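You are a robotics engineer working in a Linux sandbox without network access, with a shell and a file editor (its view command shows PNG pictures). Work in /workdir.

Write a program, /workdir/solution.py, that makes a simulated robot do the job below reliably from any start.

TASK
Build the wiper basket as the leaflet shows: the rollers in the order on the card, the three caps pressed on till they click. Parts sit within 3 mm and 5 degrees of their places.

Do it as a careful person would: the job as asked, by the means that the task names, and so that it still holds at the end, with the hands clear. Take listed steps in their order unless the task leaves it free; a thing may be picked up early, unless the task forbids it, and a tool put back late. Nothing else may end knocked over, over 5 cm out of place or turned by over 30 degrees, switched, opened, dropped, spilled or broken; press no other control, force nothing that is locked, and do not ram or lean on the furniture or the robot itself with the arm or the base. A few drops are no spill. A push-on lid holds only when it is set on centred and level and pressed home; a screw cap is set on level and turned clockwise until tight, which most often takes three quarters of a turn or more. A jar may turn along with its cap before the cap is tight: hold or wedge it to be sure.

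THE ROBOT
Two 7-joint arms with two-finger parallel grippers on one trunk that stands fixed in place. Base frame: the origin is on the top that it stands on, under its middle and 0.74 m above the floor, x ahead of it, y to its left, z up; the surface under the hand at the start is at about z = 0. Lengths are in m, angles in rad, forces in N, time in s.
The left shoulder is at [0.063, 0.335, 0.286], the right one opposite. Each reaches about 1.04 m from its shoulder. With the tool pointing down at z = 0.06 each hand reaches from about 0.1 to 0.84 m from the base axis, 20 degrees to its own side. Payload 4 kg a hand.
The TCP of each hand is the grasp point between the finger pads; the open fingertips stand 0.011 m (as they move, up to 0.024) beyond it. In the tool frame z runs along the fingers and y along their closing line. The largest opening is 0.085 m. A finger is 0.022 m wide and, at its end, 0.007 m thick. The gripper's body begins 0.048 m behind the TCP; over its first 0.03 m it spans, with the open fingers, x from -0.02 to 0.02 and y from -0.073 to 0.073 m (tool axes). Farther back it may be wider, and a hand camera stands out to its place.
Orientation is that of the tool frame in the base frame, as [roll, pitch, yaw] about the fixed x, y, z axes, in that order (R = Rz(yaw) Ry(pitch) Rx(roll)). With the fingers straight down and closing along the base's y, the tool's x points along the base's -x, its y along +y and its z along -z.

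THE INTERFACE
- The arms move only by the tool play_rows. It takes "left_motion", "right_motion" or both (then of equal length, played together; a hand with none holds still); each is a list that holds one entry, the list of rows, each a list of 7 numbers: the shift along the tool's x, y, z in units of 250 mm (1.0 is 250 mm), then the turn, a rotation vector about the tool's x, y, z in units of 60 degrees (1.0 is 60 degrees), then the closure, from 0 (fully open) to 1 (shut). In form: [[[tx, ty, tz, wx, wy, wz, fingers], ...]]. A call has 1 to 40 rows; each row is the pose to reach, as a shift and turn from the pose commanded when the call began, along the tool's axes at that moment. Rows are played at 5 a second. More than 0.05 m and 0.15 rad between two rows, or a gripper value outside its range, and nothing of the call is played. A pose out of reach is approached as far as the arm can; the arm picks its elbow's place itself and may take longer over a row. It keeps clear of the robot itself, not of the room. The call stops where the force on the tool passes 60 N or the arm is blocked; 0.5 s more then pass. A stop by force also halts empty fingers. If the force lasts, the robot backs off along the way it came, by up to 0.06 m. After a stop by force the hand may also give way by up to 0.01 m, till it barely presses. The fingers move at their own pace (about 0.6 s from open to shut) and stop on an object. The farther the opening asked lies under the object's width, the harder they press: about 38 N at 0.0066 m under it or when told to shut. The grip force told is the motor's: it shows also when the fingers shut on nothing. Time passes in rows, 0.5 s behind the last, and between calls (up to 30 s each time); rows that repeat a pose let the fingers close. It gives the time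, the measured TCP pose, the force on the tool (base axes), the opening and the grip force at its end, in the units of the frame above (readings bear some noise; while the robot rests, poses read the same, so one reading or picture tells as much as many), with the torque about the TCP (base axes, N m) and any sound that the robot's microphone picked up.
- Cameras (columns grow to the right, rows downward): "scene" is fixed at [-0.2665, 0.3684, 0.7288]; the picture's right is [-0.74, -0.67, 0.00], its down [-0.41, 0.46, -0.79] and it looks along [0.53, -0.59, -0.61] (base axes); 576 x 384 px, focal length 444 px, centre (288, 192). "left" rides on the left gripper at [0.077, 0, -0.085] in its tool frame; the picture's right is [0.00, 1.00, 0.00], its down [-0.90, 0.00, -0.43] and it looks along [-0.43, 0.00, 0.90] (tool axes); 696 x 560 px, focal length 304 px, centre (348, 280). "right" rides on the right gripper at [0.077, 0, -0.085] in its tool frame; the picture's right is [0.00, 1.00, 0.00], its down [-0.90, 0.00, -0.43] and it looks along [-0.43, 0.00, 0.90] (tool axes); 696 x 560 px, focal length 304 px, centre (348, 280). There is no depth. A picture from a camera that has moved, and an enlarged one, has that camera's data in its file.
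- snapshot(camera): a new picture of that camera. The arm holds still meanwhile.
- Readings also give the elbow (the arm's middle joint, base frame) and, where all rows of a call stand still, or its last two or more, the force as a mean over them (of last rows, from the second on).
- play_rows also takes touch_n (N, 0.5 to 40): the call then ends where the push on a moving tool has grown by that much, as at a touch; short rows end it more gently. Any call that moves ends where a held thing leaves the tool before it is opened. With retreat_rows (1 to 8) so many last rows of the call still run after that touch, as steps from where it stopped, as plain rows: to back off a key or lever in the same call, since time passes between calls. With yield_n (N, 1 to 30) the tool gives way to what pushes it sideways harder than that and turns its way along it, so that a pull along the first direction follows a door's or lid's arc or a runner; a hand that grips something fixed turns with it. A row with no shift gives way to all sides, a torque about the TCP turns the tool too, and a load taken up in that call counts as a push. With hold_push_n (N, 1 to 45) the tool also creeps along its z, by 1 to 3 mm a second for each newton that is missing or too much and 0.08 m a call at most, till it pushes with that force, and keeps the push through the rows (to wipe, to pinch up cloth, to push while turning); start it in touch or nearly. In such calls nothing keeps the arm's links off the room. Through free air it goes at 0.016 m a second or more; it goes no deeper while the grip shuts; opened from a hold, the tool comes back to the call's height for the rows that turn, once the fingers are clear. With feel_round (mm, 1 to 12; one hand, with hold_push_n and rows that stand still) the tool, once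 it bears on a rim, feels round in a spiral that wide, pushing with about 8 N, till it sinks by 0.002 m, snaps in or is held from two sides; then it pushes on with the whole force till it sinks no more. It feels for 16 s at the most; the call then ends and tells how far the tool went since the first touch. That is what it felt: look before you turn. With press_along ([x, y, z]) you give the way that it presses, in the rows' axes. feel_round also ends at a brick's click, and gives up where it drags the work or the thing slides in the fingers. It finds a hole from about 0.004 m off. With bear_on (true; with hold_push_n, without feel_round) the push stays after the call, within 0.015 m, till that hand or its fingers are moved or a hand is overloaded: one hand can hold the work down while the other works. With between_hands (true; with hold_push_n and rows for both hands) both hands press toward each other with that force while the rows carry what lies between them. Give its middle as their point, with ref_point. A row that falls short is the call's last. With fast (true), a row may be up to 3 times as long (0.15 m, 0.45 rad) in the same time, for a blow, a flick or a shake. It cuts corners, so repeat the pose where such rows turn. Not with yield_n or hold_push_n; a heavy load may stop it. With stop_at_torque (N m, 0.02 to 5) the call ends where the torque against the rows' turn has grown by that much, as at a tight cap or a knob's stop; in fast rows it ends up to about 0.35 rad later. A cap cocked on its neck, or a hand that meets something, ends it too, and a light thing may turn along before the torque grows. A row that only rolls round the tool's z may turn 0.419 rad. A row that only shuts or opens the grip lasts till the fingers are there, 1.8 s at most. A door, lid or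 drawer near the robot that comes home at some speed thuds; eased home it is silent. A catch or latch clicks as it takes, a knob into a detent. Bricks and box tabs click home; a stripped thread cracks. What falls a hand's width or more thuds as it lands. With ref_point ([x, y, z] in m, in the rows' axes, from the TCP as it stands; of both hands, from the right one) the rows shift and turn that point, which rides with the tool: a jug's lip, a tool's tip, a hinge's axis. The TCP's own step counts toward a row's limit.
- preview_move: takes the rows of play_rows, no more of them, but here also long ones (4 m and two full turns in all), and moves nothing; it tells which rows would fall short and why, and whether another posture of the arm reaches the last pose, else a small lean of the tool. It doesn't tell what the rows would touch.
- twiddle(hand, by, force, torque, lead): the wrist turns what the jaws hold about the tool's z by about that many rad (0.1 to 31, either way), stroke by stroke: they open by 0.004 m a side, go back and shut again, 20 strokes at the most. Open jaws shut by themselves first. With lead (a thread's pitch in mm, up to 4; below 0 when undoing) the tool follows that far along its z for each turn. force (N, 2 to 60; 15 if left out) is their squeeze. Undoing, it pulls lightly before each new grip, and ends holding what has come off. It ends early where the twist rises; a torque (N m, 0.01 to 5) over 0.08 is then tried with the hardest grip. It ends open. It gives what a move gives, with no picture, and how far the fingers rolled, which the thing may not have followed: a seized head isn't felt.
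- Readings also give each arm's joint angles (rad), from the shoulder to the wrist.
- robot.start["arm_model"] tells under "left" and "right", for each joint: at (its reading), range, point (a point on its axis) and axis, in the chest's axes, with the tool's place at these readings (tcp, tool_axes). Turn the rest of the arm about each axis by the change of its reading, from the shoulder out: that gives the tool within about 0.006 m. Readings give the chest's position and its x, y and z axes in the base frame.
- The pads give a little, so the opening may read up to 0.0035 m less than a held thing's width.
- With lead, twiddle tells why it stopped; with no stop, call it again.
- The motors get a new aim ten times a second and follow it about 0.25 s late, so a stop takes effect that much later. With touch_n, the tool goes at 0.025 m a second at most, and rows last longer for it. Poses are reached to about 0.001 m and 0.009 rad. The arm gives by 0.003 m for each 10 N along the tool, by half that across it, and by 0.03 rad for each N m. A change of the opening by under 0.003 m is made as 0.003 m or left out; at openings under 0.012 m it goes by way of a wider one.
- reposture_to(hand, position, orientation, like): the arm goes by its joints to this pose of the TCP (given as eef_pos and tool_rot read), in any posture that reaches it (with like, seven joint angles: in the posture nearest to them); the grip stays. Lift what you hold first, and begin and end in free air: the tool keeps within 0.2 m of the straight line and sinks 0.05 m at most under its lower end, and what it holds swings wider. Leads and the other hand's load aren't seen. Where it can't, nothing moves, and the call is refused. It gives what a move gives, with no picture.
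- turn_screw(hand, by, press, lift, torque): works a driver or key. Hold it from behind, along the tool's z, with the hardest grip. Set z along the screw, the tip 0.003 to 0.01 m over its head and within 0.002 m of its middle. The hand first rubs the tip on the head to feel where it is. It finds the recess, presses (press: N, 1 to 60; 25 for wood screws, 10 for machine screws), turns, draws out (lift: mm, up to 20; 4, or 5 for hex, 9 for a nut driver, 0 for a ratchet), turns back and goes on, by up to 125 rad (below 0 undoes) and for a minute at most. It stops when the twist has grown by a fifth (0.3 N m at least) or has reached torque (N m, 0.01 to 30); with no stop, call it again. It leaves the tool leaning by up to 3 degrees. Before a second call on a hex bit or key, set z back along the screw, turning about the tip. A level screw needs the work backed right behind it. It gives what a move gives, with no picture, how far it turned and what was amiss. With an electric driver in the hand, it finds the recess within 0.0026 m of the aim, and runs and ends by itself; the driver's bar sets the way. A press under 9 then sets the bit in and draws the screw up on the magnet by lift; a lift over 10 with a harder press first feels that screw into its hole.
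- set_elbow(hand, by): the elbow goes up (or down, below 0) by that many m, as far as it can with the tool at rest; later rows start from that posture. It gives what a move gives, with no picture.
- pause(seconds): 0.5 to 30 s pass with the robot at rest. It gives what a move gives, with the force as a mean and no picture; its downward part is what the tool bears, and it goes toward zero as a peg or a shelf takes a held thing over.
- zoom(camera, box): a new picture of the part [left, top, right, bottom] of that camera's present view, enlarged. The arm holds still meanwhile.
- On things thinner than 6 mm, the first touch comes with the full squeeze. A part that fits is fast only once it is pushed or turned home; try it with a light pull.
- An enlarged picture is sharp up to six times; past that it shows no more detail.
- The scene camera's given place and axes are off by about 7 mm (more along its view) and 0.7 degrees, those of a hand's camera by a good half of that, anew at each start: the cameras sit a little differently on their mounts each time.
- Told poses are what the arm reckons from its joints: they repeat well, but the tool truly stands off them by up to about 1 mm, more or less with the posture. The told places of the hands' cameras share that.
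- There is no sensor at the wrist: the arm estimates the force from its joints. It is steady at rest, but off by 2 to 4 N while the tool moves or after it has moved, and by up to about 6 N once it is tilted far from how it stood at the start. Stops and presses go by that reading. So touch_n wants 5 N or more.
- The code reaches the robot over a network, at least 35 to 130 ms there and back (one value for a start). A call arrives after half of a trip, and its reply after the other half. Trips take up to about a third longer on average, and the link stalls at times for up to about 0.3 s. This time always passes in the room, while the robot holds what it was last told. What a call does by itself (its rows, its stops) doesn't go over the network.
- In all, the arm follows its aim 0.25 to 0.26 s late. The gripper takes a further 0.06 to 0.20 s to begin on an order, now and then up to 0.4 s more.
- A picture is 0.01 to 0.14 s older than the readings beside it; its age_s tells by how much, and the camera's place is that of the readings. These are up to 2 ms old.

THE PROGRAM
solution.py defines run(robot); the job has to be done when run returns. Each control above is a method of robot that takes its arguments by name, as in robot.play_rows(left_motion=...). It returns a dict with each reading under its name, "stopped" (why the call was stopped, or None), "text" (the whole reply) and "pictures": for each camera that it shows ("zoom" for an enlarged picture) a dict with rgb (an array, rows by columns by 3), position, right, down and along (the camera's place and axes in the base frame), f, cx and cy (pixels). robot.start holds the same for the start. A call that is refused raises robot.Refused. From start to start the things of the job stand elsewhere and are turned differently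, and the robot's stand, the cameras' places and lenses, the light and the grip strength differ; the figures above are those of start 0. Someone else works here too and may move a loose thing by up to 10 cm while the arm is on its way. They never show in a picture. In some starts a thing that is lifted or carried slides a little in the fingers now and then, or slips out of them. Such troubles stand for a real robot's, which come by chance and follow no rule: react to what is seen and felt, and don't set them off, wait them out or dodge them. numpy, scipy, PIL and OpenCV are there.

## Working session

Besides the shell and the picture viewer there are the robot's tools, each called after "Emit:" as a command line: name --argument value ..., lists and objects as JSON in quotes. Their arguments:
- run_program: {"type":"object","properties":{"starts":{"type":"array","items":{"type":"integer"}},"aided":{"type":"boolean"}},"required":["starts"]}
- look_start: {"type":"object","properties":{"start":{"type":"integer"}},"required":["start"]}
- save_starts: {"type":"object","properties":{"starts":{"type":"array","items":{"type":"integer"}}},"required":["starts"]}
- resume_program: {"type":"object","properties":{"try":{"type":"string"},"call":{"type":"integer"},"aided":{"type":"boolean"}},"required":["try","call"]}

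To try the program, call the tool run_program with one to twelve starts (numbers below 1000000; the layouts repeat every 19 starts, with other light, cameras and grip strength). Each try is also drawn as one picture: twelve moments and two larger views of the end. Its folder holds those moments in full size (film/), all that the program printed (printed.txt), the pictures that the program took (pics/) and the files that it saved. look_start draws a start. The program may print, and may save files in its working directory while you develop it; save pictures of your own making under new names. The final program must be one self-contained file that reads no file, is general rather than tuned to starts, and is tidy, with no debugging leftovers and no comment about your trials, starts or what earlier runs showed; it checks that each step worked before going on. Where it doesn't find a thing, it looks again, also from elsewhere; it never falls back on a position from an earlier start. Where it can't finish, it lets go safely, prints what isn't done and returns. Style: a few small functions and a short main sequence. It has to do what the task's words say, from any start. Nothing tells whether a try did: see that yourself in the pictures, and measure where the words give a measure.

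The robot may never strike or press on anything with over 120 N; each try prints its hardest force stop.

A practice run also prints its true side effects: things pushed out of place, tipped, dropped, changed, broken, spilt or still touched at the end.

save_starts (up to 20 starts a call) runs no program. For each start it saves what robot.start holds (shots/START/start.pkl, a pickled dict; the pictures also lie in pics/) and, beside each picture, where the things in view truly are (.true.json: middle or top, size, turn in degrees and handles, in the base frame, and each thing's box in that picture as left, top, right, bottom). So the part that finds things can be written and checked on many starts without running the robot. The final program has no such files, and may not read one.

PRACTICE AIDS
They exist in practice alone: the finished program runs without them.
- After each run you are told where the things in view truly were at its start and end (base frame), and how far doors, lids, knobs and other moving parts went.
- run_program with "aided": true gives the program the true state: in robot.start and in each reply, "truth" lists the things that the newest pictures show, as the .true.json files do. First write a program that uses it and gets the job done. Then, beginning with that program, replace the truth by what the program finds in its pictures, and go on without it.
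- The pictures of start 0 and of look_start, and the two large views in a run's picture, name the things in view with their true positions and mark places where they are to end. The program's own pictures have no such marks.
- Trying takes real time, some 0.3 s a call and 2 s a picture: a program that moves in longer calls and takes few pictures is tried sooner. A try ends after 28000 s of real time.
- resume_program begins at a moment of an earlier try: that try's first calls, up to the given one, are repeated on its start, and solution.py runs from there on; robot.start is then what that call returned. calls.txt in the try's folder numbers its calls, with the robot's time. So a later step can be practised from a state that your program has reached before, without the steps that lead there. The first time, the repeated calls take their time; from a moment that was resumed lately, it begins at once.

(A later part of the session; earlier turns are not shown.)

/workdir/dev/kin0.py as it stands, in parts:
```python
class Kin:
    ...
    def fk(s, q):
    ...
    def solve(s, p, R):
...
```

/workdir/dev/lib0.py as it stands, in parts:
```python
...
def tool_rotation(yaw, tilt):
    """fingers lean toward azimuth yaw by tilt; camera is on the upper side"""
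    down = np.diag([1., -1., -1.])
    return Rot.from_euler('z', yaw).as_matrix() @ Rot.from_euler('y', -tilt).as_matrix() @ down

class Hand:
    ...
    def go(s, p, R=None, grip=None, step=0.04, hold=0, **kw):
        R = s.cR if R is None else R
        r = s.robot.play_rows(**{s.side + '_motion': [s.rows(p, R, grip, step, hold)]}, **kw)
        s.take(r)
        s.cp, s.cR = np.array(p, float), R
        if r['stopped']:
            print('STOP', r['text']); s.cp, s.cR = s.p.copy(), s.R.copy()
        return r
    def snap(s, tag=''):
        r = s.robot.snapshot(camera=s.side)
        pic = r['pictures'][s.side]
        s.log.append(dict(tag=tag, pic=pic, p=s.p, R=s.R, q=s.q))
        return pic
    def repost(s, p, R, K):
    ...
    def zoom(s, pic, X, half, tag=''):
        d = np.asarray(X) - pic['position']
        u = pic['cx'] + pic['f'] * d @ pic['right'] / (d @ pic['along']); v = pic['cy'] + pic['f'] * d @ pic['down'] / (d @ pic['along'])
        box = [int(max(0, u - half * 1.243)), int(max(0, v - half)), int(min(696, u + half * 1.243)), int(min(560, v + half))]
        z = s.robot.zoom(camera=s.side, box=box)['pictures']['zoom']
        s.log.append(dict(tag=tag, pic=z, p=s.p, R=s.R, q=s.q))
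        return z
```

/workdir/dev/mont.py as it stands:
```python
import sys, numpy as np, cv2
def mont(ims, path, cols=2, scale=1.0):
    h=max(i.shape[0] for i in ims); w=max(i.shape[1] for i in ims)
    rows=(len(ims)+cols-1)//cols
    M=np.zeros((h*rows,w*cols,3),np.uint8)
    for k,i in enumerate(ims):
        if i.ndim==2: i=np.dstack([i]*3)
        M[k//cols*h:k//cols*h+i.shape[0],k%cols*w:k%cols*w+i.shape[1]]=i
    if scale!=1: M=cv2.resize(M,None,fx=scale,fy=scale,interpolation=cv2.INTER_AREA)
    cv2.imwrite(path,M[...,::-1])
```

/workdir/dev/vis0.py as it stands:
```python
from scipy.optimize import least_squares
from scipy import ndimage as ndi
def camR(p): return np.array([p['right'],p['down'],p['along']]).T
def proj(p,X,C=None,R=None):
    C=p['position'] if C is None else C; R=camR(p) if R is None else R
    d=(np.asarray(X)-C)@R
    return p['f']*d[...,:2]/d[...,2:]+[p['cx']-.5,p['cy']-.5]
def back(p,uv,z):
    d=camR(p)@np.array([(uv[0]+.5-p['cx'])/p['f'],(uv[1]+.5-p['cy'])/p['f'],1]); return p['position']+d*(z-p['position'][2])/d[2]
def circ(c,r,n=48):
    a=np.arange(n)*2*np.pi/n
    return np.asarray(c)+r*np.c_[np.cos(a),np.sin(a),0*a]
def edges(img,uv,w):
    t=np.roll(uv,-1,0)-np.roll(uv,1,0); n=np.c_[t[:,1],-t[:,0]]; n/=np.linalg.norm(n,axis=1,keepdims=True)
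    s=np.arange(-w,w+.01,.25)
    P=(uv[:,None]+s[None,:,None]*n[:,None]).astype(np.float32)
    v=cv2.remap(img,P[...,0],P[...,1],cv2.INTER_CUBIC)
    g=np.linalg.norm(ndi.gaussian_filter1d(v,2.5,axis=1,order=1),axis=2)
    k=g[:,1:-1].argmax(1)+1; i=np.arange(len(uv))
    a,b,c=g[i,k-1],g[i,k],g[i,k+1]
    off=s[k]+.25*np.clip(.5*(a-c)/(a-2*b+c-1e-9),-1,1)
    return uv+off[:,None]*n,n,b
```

```bash
cd /workdir/dev; cat > t.py <<'E'
exec(open('lib0.py').read()); exec(open('vis0.py').read())
from mont import *
L,R=pickle.load(open('../runs/004_start0/log.pkl','rb'))
V=[l for l in L if l['tag'].startswith('base') or l['tag']=='zbase']
c0=np.array([.309,-.120,0])
F={}
for k,a in enumerate([0,120,240]):
    u=np.array([np.cos(np.radians(a)),np.sin(np.radians(a)),0])
    F['tip%d'%k]=[*(c0+.044*u+[0,0,.165]),.003]
    F['dot%d'%k]=[*(c0+.066*u+[0,0,.012]),.006]
    F['cl%d'%k]=[*(c0-.063*u+[0,0,.024]),.005]
for k,(x,y) in enumerate([(1,1),(1,-1),(-1,1),(-1,-1)]): F['s%d'%k]=[*(c0+[.066*x,.066*y,.014]),.005]
names=list(F); X=np.array([F[n] for n in names])
grp=[]; 
for i,v in enumerate(V): grp.append(grp[-1] if v['tag']=='zbase' else len(set(grp)))
G=max(grp)+1
def cam(v,g,x):
    p=v['pic']; R=camR(p); e=x[:6]; pe=x[6+6*g:12+6*g]
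    return p['position']+R@e[:3]+pe[:3], Rot.from_rotvec(pe[3:]).as_matrix()@R@Rot.from_rotvec(e[3:]).as_matrix()
x=np.r_[np.zeros(6+6*G),X.ravel()]
for it,w in enumerate([.006,.003,.002,.001,.0008]):
    obs=[]
    X=x[6+6*G:].reshape(-1,4)
    for v,g in zip(V,grp):
        C,Rc=cam(v,g,x); p=v['pic']; img=p['rgb'].astype(np.float32)
        for j,f in enumerate(X):
            uv=proj(p,circ(f[:3],f[3]),C,Rc); s=p['f']/np.linalg.norm(f[:3]-C)
            if uv.min()<10 or uv[:,0].max()>686 or uv[:,1].max()>550: continue
            # coarse shift search
            if it<2:
                best=None; gm=np.hypot(*[ndi.gaussian_filter(img.mean(2),1,order=o) for o in ((0,1),(1,0))]) if j==0 or 'gv' not in v else v['gv']; v['gv']=gm
                sh=np.mgrid[-w*s:w*s:.7,-w*s:w*s:.7].reshape(2,-1).T
                P=(uv[None]+sh[:,None]).astype(np.float32); sc=np.sqrt(cv2.remap(gm,P[...,0],P[...,1],cv2.INTER_LINEAR)).mean(1)
                uv=uv+sh[sc.argmax()]
            e,n,b=edges(img,uv,max(1.5,.0008*s))
            res=np.sum((e-uv)*n,1); A=np.c_[n,np.ones(len(n))]; co=np.linalg.lstsq(A,res,rcond=None)[0]; rms=np.std(res-A@co)
            if rms<.25 and b.min()>1.0: obs.append((v,g,j,e,n))
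    def res(x):
        X=x[6+6*G:].reshape(-1,4); out=[]; cs={}
        for v,g,j,e,n in obs:
            if id(v) not in cs: cs[id(v)]=cam(v,g,x)
            out.append(np.sum((proj(v['pic'],circ(X[j,:3],X[j,3]),*cs[id(v)])-e)*n,1)[::2]/.5)
        pe=x[6:6+6*G].reshape(-1,6)
        return np.r_[np.concatenate(out),(pe/np.r_[[.0005]*3,[.001]*3]).ravel(),x[:3]/.004,x[3:6]/.007,(X[:,:3]-np.array([F[n] for n in names])[:,:3]).ravel()/.02]
    r=least_squares(res,x,loss='soft_l1',x_scale=.001,max_nfev=15); x=r.x
    print(it,len(obs),np.median(np.abs(r.fun))*.5,x[:6])
X=x[6+6*G:].reshape(-1,4); c=X[[0,3,6],:3].mean(0)
print(c)
for j,(n,f) in enumerate(zip(names,X)):
    d=f[:2]-c[:2]; print(n,sum(o[2]==j for o in obs),np.round(d*1000,2),'r %.2f a %.2f z %.2f rad %.2f'%(np.hypot(*d)*1000,np.degrees(np.arctan2(d[1],d[0])),f[2]*1000,f[3]*1000))
print(x[6:6+6*G].reshape(-1,6)*1000)
pickle.dump(x[:6],open('cal0_left.pkl','wb'))
E
time python3 t.py
```

```text
0 72 0.12702341442028436 [-0.001   0.0004 -0.007   0.0011  0.0077 -0.0063]
1 113 0.15442067985026692 [-0.0009  0.0005 -0.0063  0.001   0.0074 -0.0057]
2 131 0.14949357781981007 [-0.0009  0.0005 -0.0063  0.001   0.0073 -0.0058]
3 133 0.14964091899577625 [-0.0009  0.0005 -0.0063  0.001   0.0073 -0.0057]
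4 131 0.15004760529025118 [-0.0009  0.0005 -0.0063  0.001   0.0073 -0.0057]
[ 0.3101 -0.1204  0.1643]
tip0 13 [44.87  0.02] r 44.87 a 0.02 z 164.10 rad 2.64
dot0 4 [65.85 -0.07] r 65.85 a -0.06 z 13.39 rad 6.58
cl0 14 [-63.01  -0.16] r 63.01 a -179.85 z 28.03 rad 4.66
tip1 14 [-22.44  38.84] r 44.85 a 120.02 z 164.39 rad 2.57
dot1 9 [-33.05  57.02] r 65.90 a 120.10 z 13.58 rad 6.44
cl1 9 [ 31.27 -54.38] r 62.73 a -60.10 z 28.61 rad 4.63
tip2 10 [-22.43 -38.85] r 44.86 a -120.00 z 164.28 rad 2.62
dot2 1 [-33.02 -57.15] r 66.00 a -120.02 z 12.09 rad 6.61
cl2 13 [31.2  54.28] r 62.61 a 60.11 z 28.89 rad 4.68
s0 12 [65.54 67.67] r 94.21 a 45.92 z 15.95 rad 4.62
s1 7 [ 65.58 -67.64] r 94.22 a -45.89 z 15.94 rad 4.59
s2 14 [-65.87  67.64] r 94.41 a 134.24 z 15.87 rad 4.60
s3 11 [-65.93 -68.02] r 94.73 a -134.11 z 15.19 rad 4.66
[[-0.0109  0.0062  0.0061 -0.2216 -0.2841 -0.1671]
 [-0.0175 -0.0532 -0.1876  0.025   0.176   0.1554]
 [ 0.102   0.1098  0.151   0.0975 -0.2078 -0.1414]
 [-0.074  -0.0742 -0.4455  0.2279 -0.0306 -0.05  ]
 [ 0.1149  0.0259  0.096  -0.1028 -0.191   0.0199]
 [ 0.0354 -0.1524  0.276  -0.0525  0.2404  0.2687]
 [-0.1037  0.06    0.0465  0.3252  0.0121  0.0705]
 [ 0.0482  0.048   0.042  -0.2383  0.0989 -0.0873]
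 [-0.1018  0.029  -0.0807  0.0074  0.2035 -0.0762]]
real	0m19.294s
user	0m22.584s
sys	0m0.239s
```

```bash
cd /workdir/dev; cat > t.py <<'E'
exec(open('lib0.py').read()); exec(open('vis0.py').read())
from mont import *
L,R=pickle.load(open('../runs/004_start0/log.pkl','rb'))
D={l['tag']:l for l in L+R}
def ortho(tag,p,Rm,ax):
    pic=D[tag]['pic']
    a,z=np.meshgrid(np.arange(-.12,.12,.0004),np.arange(-.19,.05,.0004))
    X=p+a[...,None]*Rm[:,ax]+z[...,None]*Rm[:,2]
    uv=proj(pic,X).astype(np.float32); im=cv2.remap(pic['rgb'],uv[...,0],uv[...,1],cv2.INTER_CUBIC)
    im=(255*(im/255.)**.6).astype(np.uint8)
    for k in range(0,600,50):
        cv2.line(im,(k,0),(k,600),(255,0,0) if k!=300 else (0,255,0),1); cv2.line(im,(0,k+25),(600,k+25),(255,0,0) if k!=450 else (0,255,0),1)
    return im
p=D['own24']['p']
mont([ortho('side24',p,D['own24']['R'],0),ortho('front24',p,D['own42']['R'],1),ortho('front42',p,D['own42']['R'],1)],'../v/a.png',3)
e=pickle.load(open('cal0_left.pkl','rb'))
def cal(p):
    R=camR(p); return p['position']+R@e[:3], R@Rot.from_rotvec(e[3:]).as_matrix()
def radial(tag,c,rmax,cal=cal):
    p=D[tag]['pic']; C,Rc=cal(p); img=p['rgb'].astype(np.float32).mean(2)
    def prof(c):
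        rs=np.arange(.001,rmax,.00005); P=np.array([proj(p,circ(c,r,90),C,Rc) for r in rs]).astype(np.float32)
        v=cv2.remap(img,P[...,0],P[...,1],cv2.INTER_LINEAR); return rs,np.abs(ndi.gaussian_filter1d(v,1.5,axis=0,order=1)).mean(1)
    c=np.array(c)
    for s in (.0005,.0002,.0001,.00005):
        cs=[c+[i*s,j*s,0] for i in range(-4,5) for j in range(-4,5)]
        c=max(cs,key=lambda c:(prof(c)[1]**2).sum())
    rs,g=prof(c); k=[i for i in range(1,len(g)-1) if g[i]>g[i-1] and g[i]>g[i+1] and g[i]>.12*g.max()]
    print(tag,c,[(round(rs[i]*1000,2),round(float(g[i]),1)) for i in k]); return c
radial('zwhite',[.254,.108,.044],.014)
c=radial('zring',[.41,.065,.018],.058)
radial('zring',c+[.045,0,0],.007)
nocal=lambda p:(p['position'],camR(p))
c=radial('zspider',back(D['zspider']['pic'],(380,320),.028),.014,nocal)
for uv in [(265,203),(529,270),(338,487)]:
    print(back(D['zspider']['pic'],uv,.006)-c)
    radial('zspider',back(D['zspider']['pic'],uv,.006),.011,nocal)
radial('zcap',back(D['zcap']['pic'],(356,299),.017),.011,nocal)
E
time python3 t.py
```

```text
zwhite [0.2545 0.1078 0.044 ] [(np.float64(4.0), 3.1), (np.float64(4.5), 24.8), (np.float64(5.55), 13.1), (np.float64(11.15), 16.5), (np.float64(11.9), 13.1)]
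zring [0.4102 0.0646 0.018 ] [(np.float64(34.85), 3.2), (np.float64(35.65), 19.6), (np.float64(54.25), 20.6), (np.float64(54.75), 3.9)]
zring [0.4551 0.0647 0.018 ] [(np.float64(4.35), 3.2), (np.float64(5.1), 24.6)]
zspider [ 0.405  -0.2133  0.028 ] [(np.float64(5.05), 4.9), (np.float64(5.7), 22.1), (np.float64(11.55), 23.0), (np.float64(12.1), 18.4)]
[-0.0009  0.0455 -0.022 ]
zspider [ 0.4042 -0.1678  0.006 ] [(np.float64(5.2), 24.6), (np.float64(9.5), 13.9), (np.float64(10.0), 4.1)]
[ 0.0402 -0.0222 -0.022 ]
zspider [ 0.445  -0.2354  0.006 ] [(np.float64(4.55), 4.4), (np.float64(5.2), 22.9), (np.float64(9.55), 13.8), (np.float64(10.05), 5.6)]
[-0.039  -0.0236 -0.022 ]
zspider [ 0.366  -0.2369  0.006 ] [(np.float64(5.25), 24.3), (np.float64(9.45), 13.8), (np.float64(9.95), 3.7)]
zcap [ 0.4004 -0.5025  0.017 ] [(np.float64(7.1), 18.3), (np.float64(9.45), 3.3)]
real	0m30.297s
user	0m30.405s
sys	0m0.393s
```

View /workdir/v/a.png

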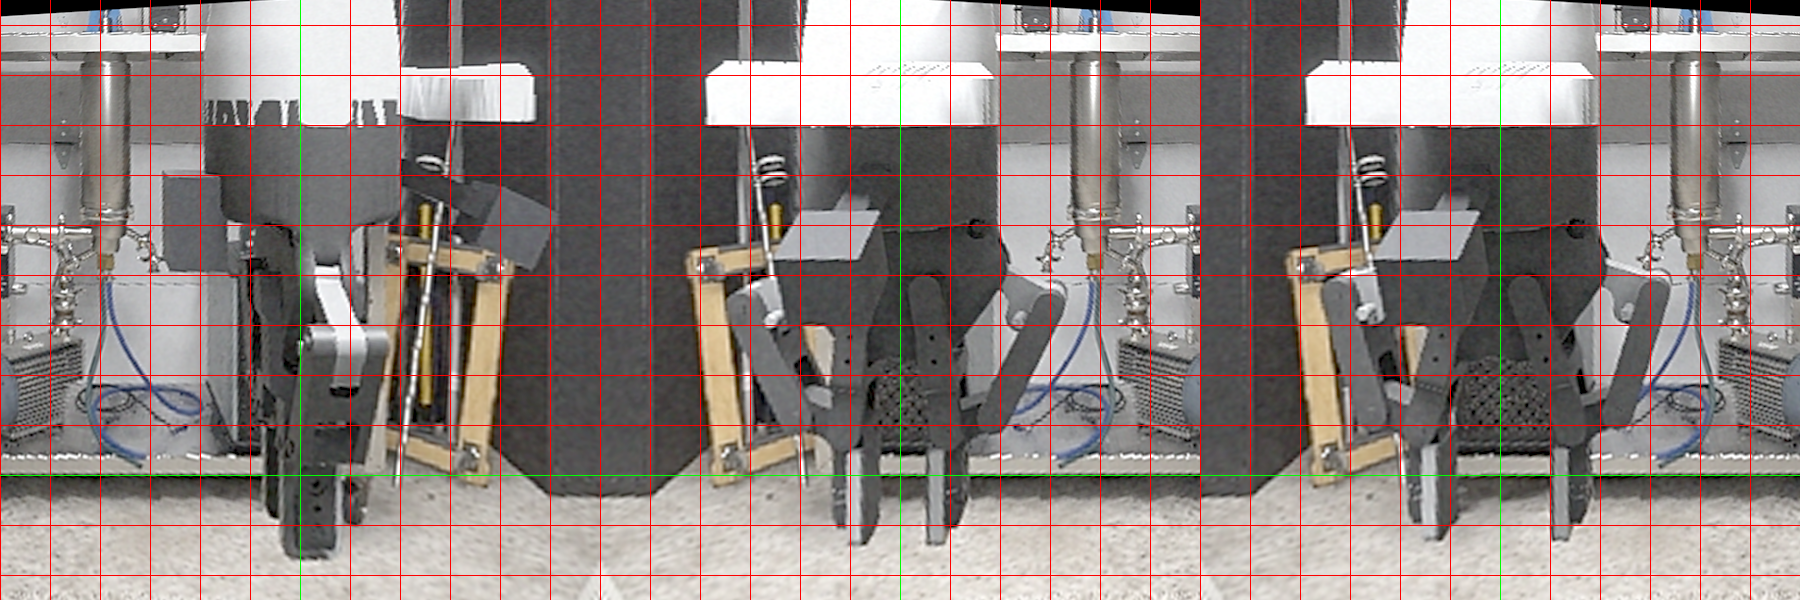

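```bash
cd /workdir/dev && cat > e3.py <<'E'
def brief(h, tag):
    r = h.last; s = h.side
    print(tag, 't', r['t'], 'p', h.p, 'F', r[s + '_wrist_force'], 'M', r[s + '_moment'], 'open', r[s + '_opening'], r[s + '_gripper_force'], r['stopped'], [k for k in r if k[:4] not in ('left', 'righ', 'ches', 'stop', 'text', 'pict') and k != 't'])
def clo(w): return 1 - w / 0.0853
def run(robot):
    L = Hand(robot, 'left'); KL = Kin(robot.start, 'left')
    rad = np.radians
    c = np.array([0.3101, -0.1204, 0])
    rods = [c + [0.045 * np.cos(a), 0.045 * np.sin(a), 0.164] for a in rad([0, 120, 240])]
    def at(G, R): return np.array(G) - 0.012 * R[:, 2]
    def roller(xy, yaw, tilt, rod, ryaw, depth, off=(0, 0, 0)):
        R = tool_rotation(rad(yaw), rad(tilt))
        L.repost(at([*xy, 0.25], R), R, KL)
        L.go(at([*xy, 0.09], R), grip=clo(0.042)); L.snap('pre')
        L.go(at([*xy, 0.035], R), step=0.015); brief(L, 'down')
        L.go(L.cp, grip=1.0, hold=1); brief(L, 'shut'); L.snap('held0')
        L.go(at([*xy, 0.25], R)); brief(L, 'up')
        R = tool_rotation(rad(ryaw), rad(tilt))
        L.repost(at(rod + [0, 0, 0.08], R), R, KL)
        rod = rod + off
        L.go(at(rod + [0, 0, 0.031 + 0.008], R)); brief(L, 'over'); pic = L.snap('over'); L.zoom(pic, rod + [0, 0, 0.048], 60, 'zover')
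        L.go(at(rod + [0, 0, 0.031 - 0.01], R), touch_n=8); brief(L, 'in'); 
        if L.last['stopped']:
            L.go(L.cp, hold=3, hold_push_n=10, feel_round=4, press_along=list(map(float, L.cR.T @ [0, 0, -1]))); brief(L, 'feel'); print(L.last['text'][-500:])
            L.cp = L.p.copy()
        L.go(np.r_[L.cp[:2], at(rod + [0, 0, -depth], R)[2]], touch_n=15); brief(L, 'deep'); L.snap('deep'); robot.snapshot(camera='scene')
        L.go(L.cp, grip=clo(0.04), hold=2); brief(L, 'rel'); print(L.last['text'][-300:]); L.snap('rel')
        L.go(at(rod + [0, 0, 0.08], R)); brief(L, 'back')
    roller((0.2545, 0.1078), -150, 40, rods[1], -60, 0.07)
    roller((0.223, 0.062), -150, 40, rods[0], -150, -0.015, off=(0.002, 0, 0))
    roller((0.281, 0.160), -150, 40, rods[2], 0, 0.03, off=(0.0, 0.0035, 0))
    pickle.dump(L.log, open('log.pkl', 'wb'))
E
cat lib0.py kin0.py e3.py > ../solution.py
```

```text
(no output)
```

Emit:
run_program --starts '[0]'

```text
start 0: the program ran to its end; ended at 69 s after 56 calls; force stops 0; side effects: none; picture: runs/005_start0/film.png
truly, at the start (base frame, m): short black roller middle [0.177, -0.286, 0.014], turned -90.0 degrees; long white roller middle [0.236, 0.189, 0.024], turned -121.0 degrees; long white roller middle [0.203, 0.143, 0.024], turned -121.0 degrees; short black roller middle [0.173, -0.342, 0.014], turned -90.0 degrees; long white roller middle [0.177, 0.091, 0.024], turned -121.0 degrees; short black roller middle [0.177, -0.401, 0.014], turned -90.0 degrees; long white roller middle [0.281, 0.16, 0.024], turned -121.0 degrees; short black roller middle [0.231, -0.287, 0.014], turned -90.0 degrees; short black roller middle [0.235, -0.346, 0.014], turned -90.0 degrees; long white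 roller middle [0.254, 0.108, 0.024], turned -121.0 degrees; long white roller middle [0.223, 0.062, 0.024], turned -121.0 degrees; short black roller middle [0.232, -0.401, 0.014], turned -90.0 degrees; middle ring middle [0.41, 0.065, 0.015], turned -90.0 degrees; drive spider middle [0.406, -0.201, 0.014], turned 1.0 degrees; blue retaining cap middle [0.186, -0.21, 0.009], turned -67.0 degrees; blue retaining cap middle [0.401, -0.501, 0.009], turned 0.0 degrees
truly, at the end (base frame, m): short black roller middle [0.177, -0.286, 0.014], turned -90.0 degrees; long white roller middle [0.236, 0.189, 0.024], turned -121.0 degrees; long white roller middle [0.203, 0.143, 0.024], turned -121.0 degrees; short black roller middle [0.173, -0.342, 0.014], turned -90.0 degrees; long white roller middle [0.177, 0.091, 0.024], turned -121.0 degrees; short black roller middle [0.177, -0.401, 0.014], turned -90.0 degrees; long white roller middle [0.269, -0.221, 0.017], turned -157.0 degrees; short black roller middle [0.231, -0.287, 0.014], turned -90.0 degrees; short black roller middle [0.235, -0.346, 0.014], turned -90.0 degrees; long white roller middle [0.163, 0.007, 0.011], turned 5.0 degrees; long white roller middle [0.354, -0.12, 0.04], turned -134.0 degrees; short black roller middle [0.232, -0.401, 0.014], turned -90.0 degrees; middle ring middle [0.41, 0.065, 0.015], turned -90.0 degrees; drive spider middle [0.406, -0.201, 0.014], turned 1.0 degrees; blue retaining cap middle [0.186, -0.21, 0.009], turned -67.0 degrees; blue retaining cap middle [0.401, -0.501, 0.009], turned 0.0 degrees
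 [-0.1, -0.1, -0.1]
right_mean force: [-0.03, -0.08, -0.11]
right_moment: [0.0, 0.0, 0.01]
right_opening: 0.0853
right_gripper_force: 0.0
right_joint angles: [0.644, 0.302, 1.319, 1.517, -0.293, 1.548, -2.47]
right_elbow: [0.171, -0.2589, 0.6861]
left joints allow a turn about the tool's z of: [1.92, -5.585]
the left tool went since the first touch: [-0.0016, 0.0004, -0.0807]
chest position: [0.0002, -0.0001, 0.2857]
chest axes: [[1.0, 0.0, 0.0], [0.0, 1.0, 0.0], [0.0, 0.0, 1.0]]
deep t 47.6 p [ 0.36   -0.1159  0.1885] F [5.0, -2.1, 0.3] M [0.14, 0.07, -0.09] open 0.0231 38.1 None []
rel t 49.3 p [ 0.3585 -0.1159  0.1886] F [1.9, -1.2, 2.3] M [0.09, 0.08, -0.15] open 0.0399 0.1 None ['heard']
force: 0.1
right_joint angles: [0.644, 0.302, 1.319, 1.517, -0.293, 1.548, -2.47]
right_elbow: [0.171, -0.2589, 0.6861]
left joints allow a turn about the tool's z of: [1.92, -5.585]
chest position: [0.0002, -0.0001, 0.2857]
chest axes: [[1.0, 0.0, 0.0], [0.0, 1.0, 0.0], [0.0, 0.0, 1.0]]
heard: thud
back t 50.5 p [ 0.3603 -0.1163  0.254 ] F [0.4, -0.8, 4.5] M [0.16, -0.24, 0.13] open 0.0399 0.1 None []
repost 2.5 s None maxdq 0.6682035544305398 q err [-0.0083 -0.0039 -0.0048  0.0058 -0.0016 -0.0051  0.0029] p err [-0.0005  0.0006  0.0006] [-0.0066  0.0011 -0.    ] ['stopped', 'text', 't', 'pictures']
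down t 56.0 p [0.2883 0.1641 0.0441] F [-0.2, -1.6, 3.4] M [0.17, -0.3, 0.1] open 0.0399 0.0 None []
shut t 57.4 p [0.2883 0.1641 0.0445] F [0.0, -1.8, 4.1] M [0.15, -0.32, 0.11] open 0.0235 37.9 None []
up t 59.2 p [0.2874 0.1638 0.2599] F [-0.3, -0.5, 2.5] M [0.19, -0.27, -0.04] open 0.0235 37.7 None []
refused it found no way there; nothing moved
over t 61.6 p [ 0.2794 -0.1562  0.2122] F [0.8, -0.6, 3.2] M [-0.06, -0.09, -0.03] open 0.0235 37.9 None []
in t 63.1 p [ 0.2788 -0.1563  0.1941] F [-0.5, -0.3, 4.1] M [-0.06, 0.02, 0.03] open 0.0235 37.7 None []
deep t 65.7 p [ 0.2788 -0.1564  0.1436] F [-1.6, -0.1, 4.0] M [-0.03, -0.02, 0.05] open 0.0235 37.7 None []
rel t 67.2 p [ 0.2799 -0.156   0.1429] F [0.7, 0.1, 3.2] M [-0.1, -0.09, -0.03] open 0.0403 0.1 None ['heard']
orce: 0.1
right_joint angles: [0.644, 0.302, 1.319, 1.517, -0.293, 1.548, -2.47]
right_elbow: [0.171, -0.2589, 0.6861]
left joints allow a turn about the tool's z of: [2.094, -5.585]
chest position: [0.0002, -0.0001, 0.2857]
chest axes: [[1.0, 0.0, 0.0], [0.0, 1.0, 0.0], [0.0, 0.0, 1.0]]
heard: thud
back t 68.7 p [ 0.2795 -0.1562  0.2536] F [0.7, 0.0, 3.4] M [0.16, -0.22, -0.04] open 0.0403 0.1 None []
```

```bash
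cd /workdir; grep -E "^(repost|refused|down|shut|up|over|in |feel|deep|rel|back|heard|STOP|the left)" runs/005_start0/printed.txt | cut -c1-220; cd dev; python3 -c "
import pickle; from mont import *
L=pickle.load(open('../runs/005_start0/log.pkl','rb'))
print([l['tag'] for l in L])
mont([l['pic']['rgb'] for l in L[:6]]+[L[9]['pic']['rgb'],L[10]['pic']['rgb'],L[15]['pic']['rgb']],'../v/a.png',3,.8)
"
```

```text
repost 3.8 s None maxdq 1.1723569915994134 q err [-0.0444 -0.     -0.0585 -0.0014  0.0136 -0.0107 -0.0204] p err [-0.0002  0.0004  0.0004] [-0.0009  0.0021  0.0015] ['stopped', 'text', 't', 'pictures']
down t 6.8 p [0.2614 0.1112 0.0442] F [0.1, -1.5, 3.1] M [0.21, -0.25, -0.09] open 0.042 0.1 None []
shut t 8.1 p [0.2619 0.1117 0.0439] F [0.0, -1.5, 3.2] M [0.18, -0.28, -0.09] open 0.0235 37.6 None []
up t 10.1 p [0.2613 0.1119 0.2599] F [1.1, -1.7, 3.4] M [0.2, -0.15, -0.26] open 0.0235 37.4 None []
refused it found no way there; nothing moved
over t 11.9 p [ 0.2837 -0.0756  0.2122] F [1.6, -1.2, 3.1] M [0.18, -0.09, 0.0] open 0.0235 37.6 None []
STOP t: 13.4
in t 13.4 p [ 0.2835 -0.075   0.2042] F [1.0, -0.9, 4.2] M [0.17, -0.17, -0.07] open 0.0235 37.8 stopped in row 1 (left hand): the force on the tool changed by as much as was asked; the commanded pose now lies on the row
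STOP t: 18.8
the left tool went since the first touch: [-0.0055, 0.0017, -0.0253]
feel t 18.8 p [ 0.2781 -0.0735  0.1788] F [-0.5, -0.1, 3.8] M [0.01, -0.13, -0.06] open 0.0231 38.0 stopped in row 4 (left hand): it sank and bears again, or is held from two sides; the commanded pose is now the measured
the left tool went since the first touch: [-0.0055, 0.0017, -0.0253]
STOP t: 20.1
deep t 20.1 p [ 0.2771 -0.0758  0.1758] F [-0.7, -2.0, 4.0] M [-0.09, -0.09, 0.01] open 0.0231 37.7 stopped in row 1 (left hand): the force on the tool changed by as much as was asked; the commanded pose now lies on the 
rel t 21.6 p [ 0.2786 -0.0735  0.1756] F [0.7, 0.2, 3.3] M [-0.02, -0.17, -0.01] open 0.0403 0.0 None ['heard']
heard: thud, thud
back t 22.6 p [ 0.2852 -0.0727  0.2535] F [0.3, -0.6, 3.1] M [0.08, -0.19, -0.04] open 0.0403 0.1 None []
repost 1.7999999999999972 s None maxdq 0.4023795900865108 q err [-0.0616  0.0038 -0.0762 -0.0024  0.0151 -0.0126 -0.0166] p err [ 0.0004  0.0004 -0.0001] [-0.001   0.0001 -0.0031] ['stopped', 'text', 't', 'pictures']
down t 27.4 p [0.2296 0.0654 0.0438] F [-0.4, -1.1, 3.5] M [0.05, -0.34, 0.0] open 0.0403 0.0 None []
shut t 28.6 p [0.2297 0.0654 0.044 ] F [-0.3, -1.3, 3.8] M [0.04, -0.33, 0.0] open 0.0231 37.5 None []
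up t 30.5 p [0.2297 0.0659 0.26  ] F [1.3, -1.1, 3.9] M [0.18, -0.25, -0.22] open 0.0231 37.2 None []
repost 2.799999999999997 s None maxdq 0.766900971506723 q err [-0.0224  0.0025 -0.0499 -0.0011  0.0304 -0.0136 -0.018 ] p err [-0.0006 -0.0004 -0.0003] [-0.0003  0.0011 -0.0015] ['stopped', 'text', 't', 'pictures']
over t 34.2 p [ 0.3637 -0.1162  0.2119] F [0.3, -0.2, 3.9] M [0.11, -0.29, -0.07] open 0.0231 38.5 None []
STOP t: 35.9
in t 35.9 p [ 0.3632 -0.1166  0.2025] F [-0.2, -1.1, 5.4] M [0.27, -0.01, 0.02] open 0.0231 38.4 stopped in row 1 (left hand): the force on the tool changed by as much as was asked; the commanded pose now lies on the row
feel t 44.4 p [ 0.361  -0.1162  0.1212] F [-0.3, -1.1, 2.2] M [0.11, -0.08, 0.0] open 0.0231 38.0 None ['the left tool went since the first touch']
the left tool went since the first touch: [-0.0016, 0.0004, -0.0807]
deep t 47.6 p [ 0.36   -0.1159  0.1885] F [5.0, -2.1, 0.3] M [0.14, 0.07, -0.09] open 0.0231 38.1 None []
rel t 49.3 p [ 0.3585 -0.1159  0.1886] F [1.9, -1.2, 2.3] M [0.09, 0.08, -0.15] open 0.0399 0.1 None ['heard']
heard: thud
back t 50.5 p [ 0.3603 -0.1163  0.254 ] F [0.4, -0.8, 4.5] M [0.16, -0.24, 0.13] open 0.0399 0.1 None []
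repost 2.5 s None maxdq 0.6682035544305398 q err [-0.0083 -0.0039 -0.0048  0.0058 -0.0016 -0.0051  0.0029] p err [-0.0005  0.0006  0.0006] [-0.0066  0.0011 -0.    ] ['stopped', 'text', 't', 'pictures']
down t 56.0 p [0.2883 0.1641 0.0441] F [-0.2, -1.6, 3.4] M [0.17, -0.3, 0.1] open 0.0399 0.0 None []
shut t 57.4 p [0.2883 0.1641 0.0445] F [0.0, -1.8, 4.1] M [0.15, -0.32, 0.11] open 0.0235 37.9 None []
up t 59.2 p [0.2874 0.1638 0.2599] F [-0.3, -0.5, 2.5] M [0.19, -0.27, -0.04] open 0.0235 37.7 None []
refused it found no way there; nothing moved
over t 61.6 p [ 0.2794 -0.1562  0.2122] F [0.8, -0.6, 3.2] M [-0.06, -0.09, -0.03] open 0.0235 37.9 None []
in t 63.1 p [ 0.2788 -0.1563  0.1941] F [-0.5, -0.3, 4.1] M [-0.06, 0.02, 0.03] open 0.0235 37.7 None []
deep t 65.7 p [ 0.2788 -0.1564  0.1436] F [-1.6, -0.1, 4.0] M [-0.03, -0.02, 0.05] open 0.0235 37.7 None []
rel t 67.2 p [ 0.2799 -0.156   0.1429] F [0.7, 0.1, 3.2] M [-0.1, -0.09, -0.03] open 0.0403 0.1 None ['heard']
heard: thud
back t 68.7 p [ 0.2795 -0.1562  0.2536] F [0.7, 0.0, 3.4] M [0.16, -0.22, -0.04] open 0.0403 0.1 None []
['pre', 'held0', 'over', 'zover', 'deep', 'rel', 'pre', 'held0', 'over', 'zover', 'deep', 'rel', 'pre', 'held0', 'over', 'zover', 'deep', 'rel']
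```

View /workdir/v/a.png

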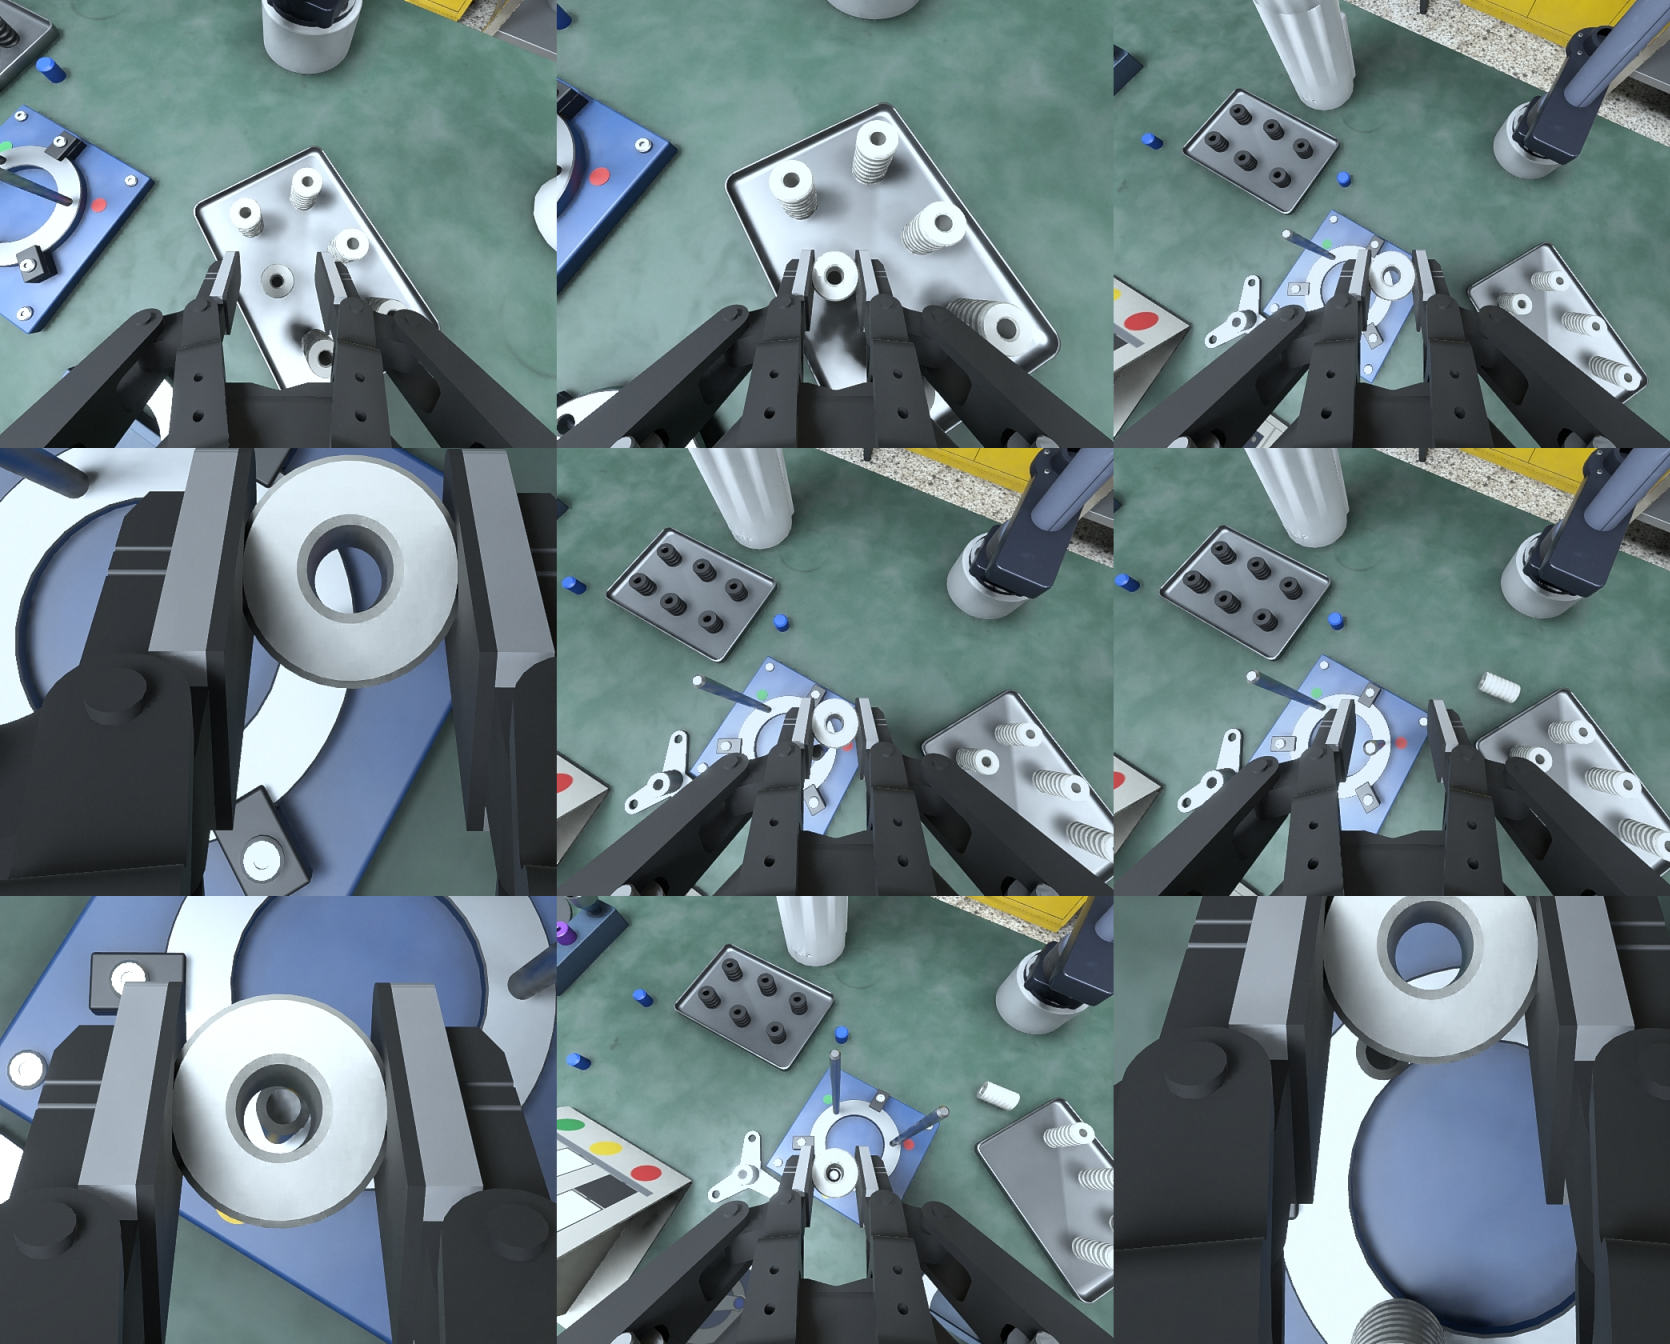

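```bash
cd /workdir/dev; cat > t.py <<'E'
exec(open('lib0.py').read()); exec(open('kin0.py').read())
st=pickle.load(open('../shots/0/start.pkl','rb'))
K=Kin(st,'left'); rad=np.radians
c = np.array([0.3101, -0.1204, 0])
rods = [c + [0.045 * np.cos(a), 0.045 * np.sin(a), 0.164] for a in rad([0, 120, 240])]
def at(G, R): return np.array(G) - 0.012 * R[:, 2]
def path(a,b):
    q=a+(b-a)*np.linspace(0,1,30)[:,None]; P,A,p,R=K.fk(q)
    line=p[0]+(p[-1]-p[0])*np.linspace(0,1,30)[:,None]
    print(a,b,'sink',min(p[0,2],p[-1,2])-p[:,2].min(),'dev',np.linalg.norm(p-line,axis=1).max())
for xy,rod,yaw in [((0.2545, 0.1078),1,-60),((0.223, 0.062),0,-150),((0.281, 0.160),2,0)]:
    R=tool_rotation(rad(-150),rad(40)); a=K.solve(at([*xy,.25],R),R)
    R=tool_rotation(rad(yaw),rad(40)); b=K.solve(at(rods[rod]+[0,0,.08],R),R)
    path(a,b)
L,R=pickle.load(open('../runs/004_start0/log.pkl','rb'))
Q=[l['q'] for l in L if l['tag'][0]=='b']
for a,b in zip(Q,Q[1:]): path(a,b)
E
python3 t.py
```

```text
[ 0.2854  0.337  -0.0255  1.8704 -0.4916  1.4607  2.4954] [ 1.0763  0.0809  0.0009  2.2424  0.1494  0.1218 -0.17  ] sink 0.06268896376781749 dev 0.09287102991702323
[ 0.4246  0.3122 -0.0268  1.9084 -0.5631  1.3916  2.4046] [ 0.5984  0.7615 -0.0651  1.1371 -0.5904  1.5546  2.071 ] sink 0.0 dev 0.015851650023461616
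[ 0.1273  0.3649 -0.0462  1.8272 -0.4104  1.5231  2.5851] [ 1.5583  0.5404  0.0505  1.5495  0.7541  1.1386 -1.8744] sink 0.04774323182957135 dev 0.12265733148545303
[ 0.911  0.161 -0.113  2.189 -0.049  0.066  0.084] [ 1.506  0.475  0.07   1.829  0.899  0.956 -2.03 ] sink 0.03832087019507446 dev 0.06741555804577298
[ 1.506  0.475  0.07   1.829  0.899  0.956 -2.03 ] [ 0.52   0.494 -0.115  1.796 -0.85   0.97   2.012] sink 0.07707557331965936 dev 0.12772433753988466
[ 0.52   0.494 -0.115  1.796 -0.85   0.97   2.012] [ 0.654  0.911 -0.213  0.986 -0.356  1.77   2.335] sink 0.0 dev 0.026953722225301777
[ 0.654  0.911 -0.213  0.986 -0.356  1.77   2.335] [ 1.431  0.747  0.066  1.297  0.581  1.51  -2.227] sink 0.046748017961163485 dev 0.05831361009350908
[ 1.431  0.747  0.066  1.297  0.581  1.51  -2.227] [ 0.942  0.421 -0.063  1.546  0.031  1.175  0.56 ] sink 0.007595366048293639 dev 0.020243510236651246
[ 0.942  0.421 -0.063  1.546  0.031  1.175  0.56 ] [ 1.122  0.452  0.033  1.492 -0.014  1.199 -1.089] sink 0.0 dev 0.0009204493926733812
[ 1.122  0.452  0.033  1.492 -0.014  1.199 -1.089] [ 1.119  0.576  0.091  1.283 -0.051  1.286 -2.601] sink 0.0 dev 0.0009092131744315717
[ 1.119  0.576  0.091  1.283 -0.051  1.286 -2.601] [ 0.918  0.546 -0.07   1.339  0.035  1.255  2.147] sink 0.00034774148548344375 dev 0.000936734111865703
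```

```bash
cd /workdir/dev; cat > t.py <<'E'
exec(open('lib0.py').read()); exec(open('vis0.py').read())
from mont import *
L,R=pickle.load(open('../runs/004_start0/log.pkl','rb'))
D={l['tag']:l for l in L}
e=pickle.load(open('cal0_left.pkl','rb'))
def cal(p):
    R=camR(p); return p['position']+R@e[:3], R@Rot.from_rotvec(e[3:]).as_matrix()
def rect(p,c,half,res,z):
    x,y=np.meshgrid(np.arange(-half,half,res),np.arange(-half,half,res))
    X=np.dstack([c[0]+x,c[1]-y,0*x+z]); uv=proj(p,X,*cal(p)).astype(np.float32)
    im=cv2.remap(p['rgb'],uv[...,0],uv[...,1],cv2.INTER_CUBIC)
    n=len(x)
    for k in np.arange(0,n,.02/res): cv2.line(im,(int(k),0),(int(k),8),(255,0,0)); cv2.line(im,(0,int(k)),(8,int(k)),(255,0,0))
    return im
Z=[l for l in L if l['tag']=='zbase']
# dots of the card, triangulated
def dots(p):
    hsv=cv2.cvtColor(p['rgb'],cv2.COLOR_RGB2HSV); out={}
    for n,(a,b) in dict(r=(172,8),y=(20,32),g=(55,78)).items():
        h=hsv[...,0]; m=(((h>=a)&(h<=b)) if a<b else ((h>=a)|(h<=b)))&(hsv[...,1]>120)&(hsv[...,2]>90)
        k,lab,st,ce=cv2.connectedComponentsWithStats(m.astype(np.uint8))
        if k>1: j=st[1:,4].argmax()+1; out[n]=(ce[j],st[j,4])
    return out
for t in D: 
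    if t[0] in 'bo': print(t,dots(D[t]['pic']))
mont([rect(Z[3]['pic'],(.3101,-.1204),.1,.0003,.014),D['base-60']['pic']['rgb'],D['own42']['pic']['rgb'],D['basev180']['pic']['rgb']],'../v/a.png')
E
time python3 t.py
```

```text
own24 {'r': (array([624.2441, 153.8425]), np.int32(127)), 'y': (array([335.1975, 475.2116]), np.int32(709)), 'g': (array([490.2, 276.4]), np.int32(5))}
own42 {'r': (array([445.6034, 104.8966]), np.int32(58)), 'y': (array([168., 528.]), np.int32(1))}
own0 {'r': (array([445.6034, 104.8966]), np.int32(58))}
base-60 {'r': (array([331.2546, 164.5602]), np.int32(216)), 'y': (array([352.117 , 131.7872]), np.int32(188)), 'g': (array([371.6101, 101.1572]), np.int32(159))}
base0 {'r': (array([534.375 , 234.0174]), np.int32(344)), 'y': (array([586.2778, 232.6667]), np.int32(342)), 'g': (array([637.9156, 231.0188]), np.int32(320))}
base-120 {'r': (array([132.3938, 259.3886]), np.int32(386)), 'y': (array([668.1079,  87.614 ]), np.int32(6923)), 'g': (array([ 95.7942, 178.1625]), np.int32(277))}
base-180 {'r': (array([104.5911, 544.119 ]), np.int32(269)), 'y': (array([328.407 ,   9.1981]), np.int32(2902))}
base40 {'r': (array([611.4836, 394.2564]), np.int32(550)), 'y': (array([671.041 , 435.8016]), np.int32(610))}
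basev-90 {'r': (array([ 13.8333, 369.9   ]), np.int32(30)), 'y': (array([154., 559.]), np.int32(1))}
basev0 {'r': (array([317.1692, 216.4615]), np.int32(65)), 'y': (array([361.4349, 478.1689]), np.int32(1113))}
basev90 {'r': (array([307.0561, 143.1028]), np.int32(107)), 'y': (array([453.68 , 392.904]), np.int32(125)), 'g': (array([450.1314, 424.1825]), np.int32(137))}
basev180 {'r': (array([162.317 , 308.9942]), np.int32(347)), 'y': (array([111.1931, 310.0865]), np.int32(347)), 'g': (array([ 60.1441, 311.0961]), np.int32(333))}
real	0m1.402s
user	0m1.016s
sys	0m0.331s
```

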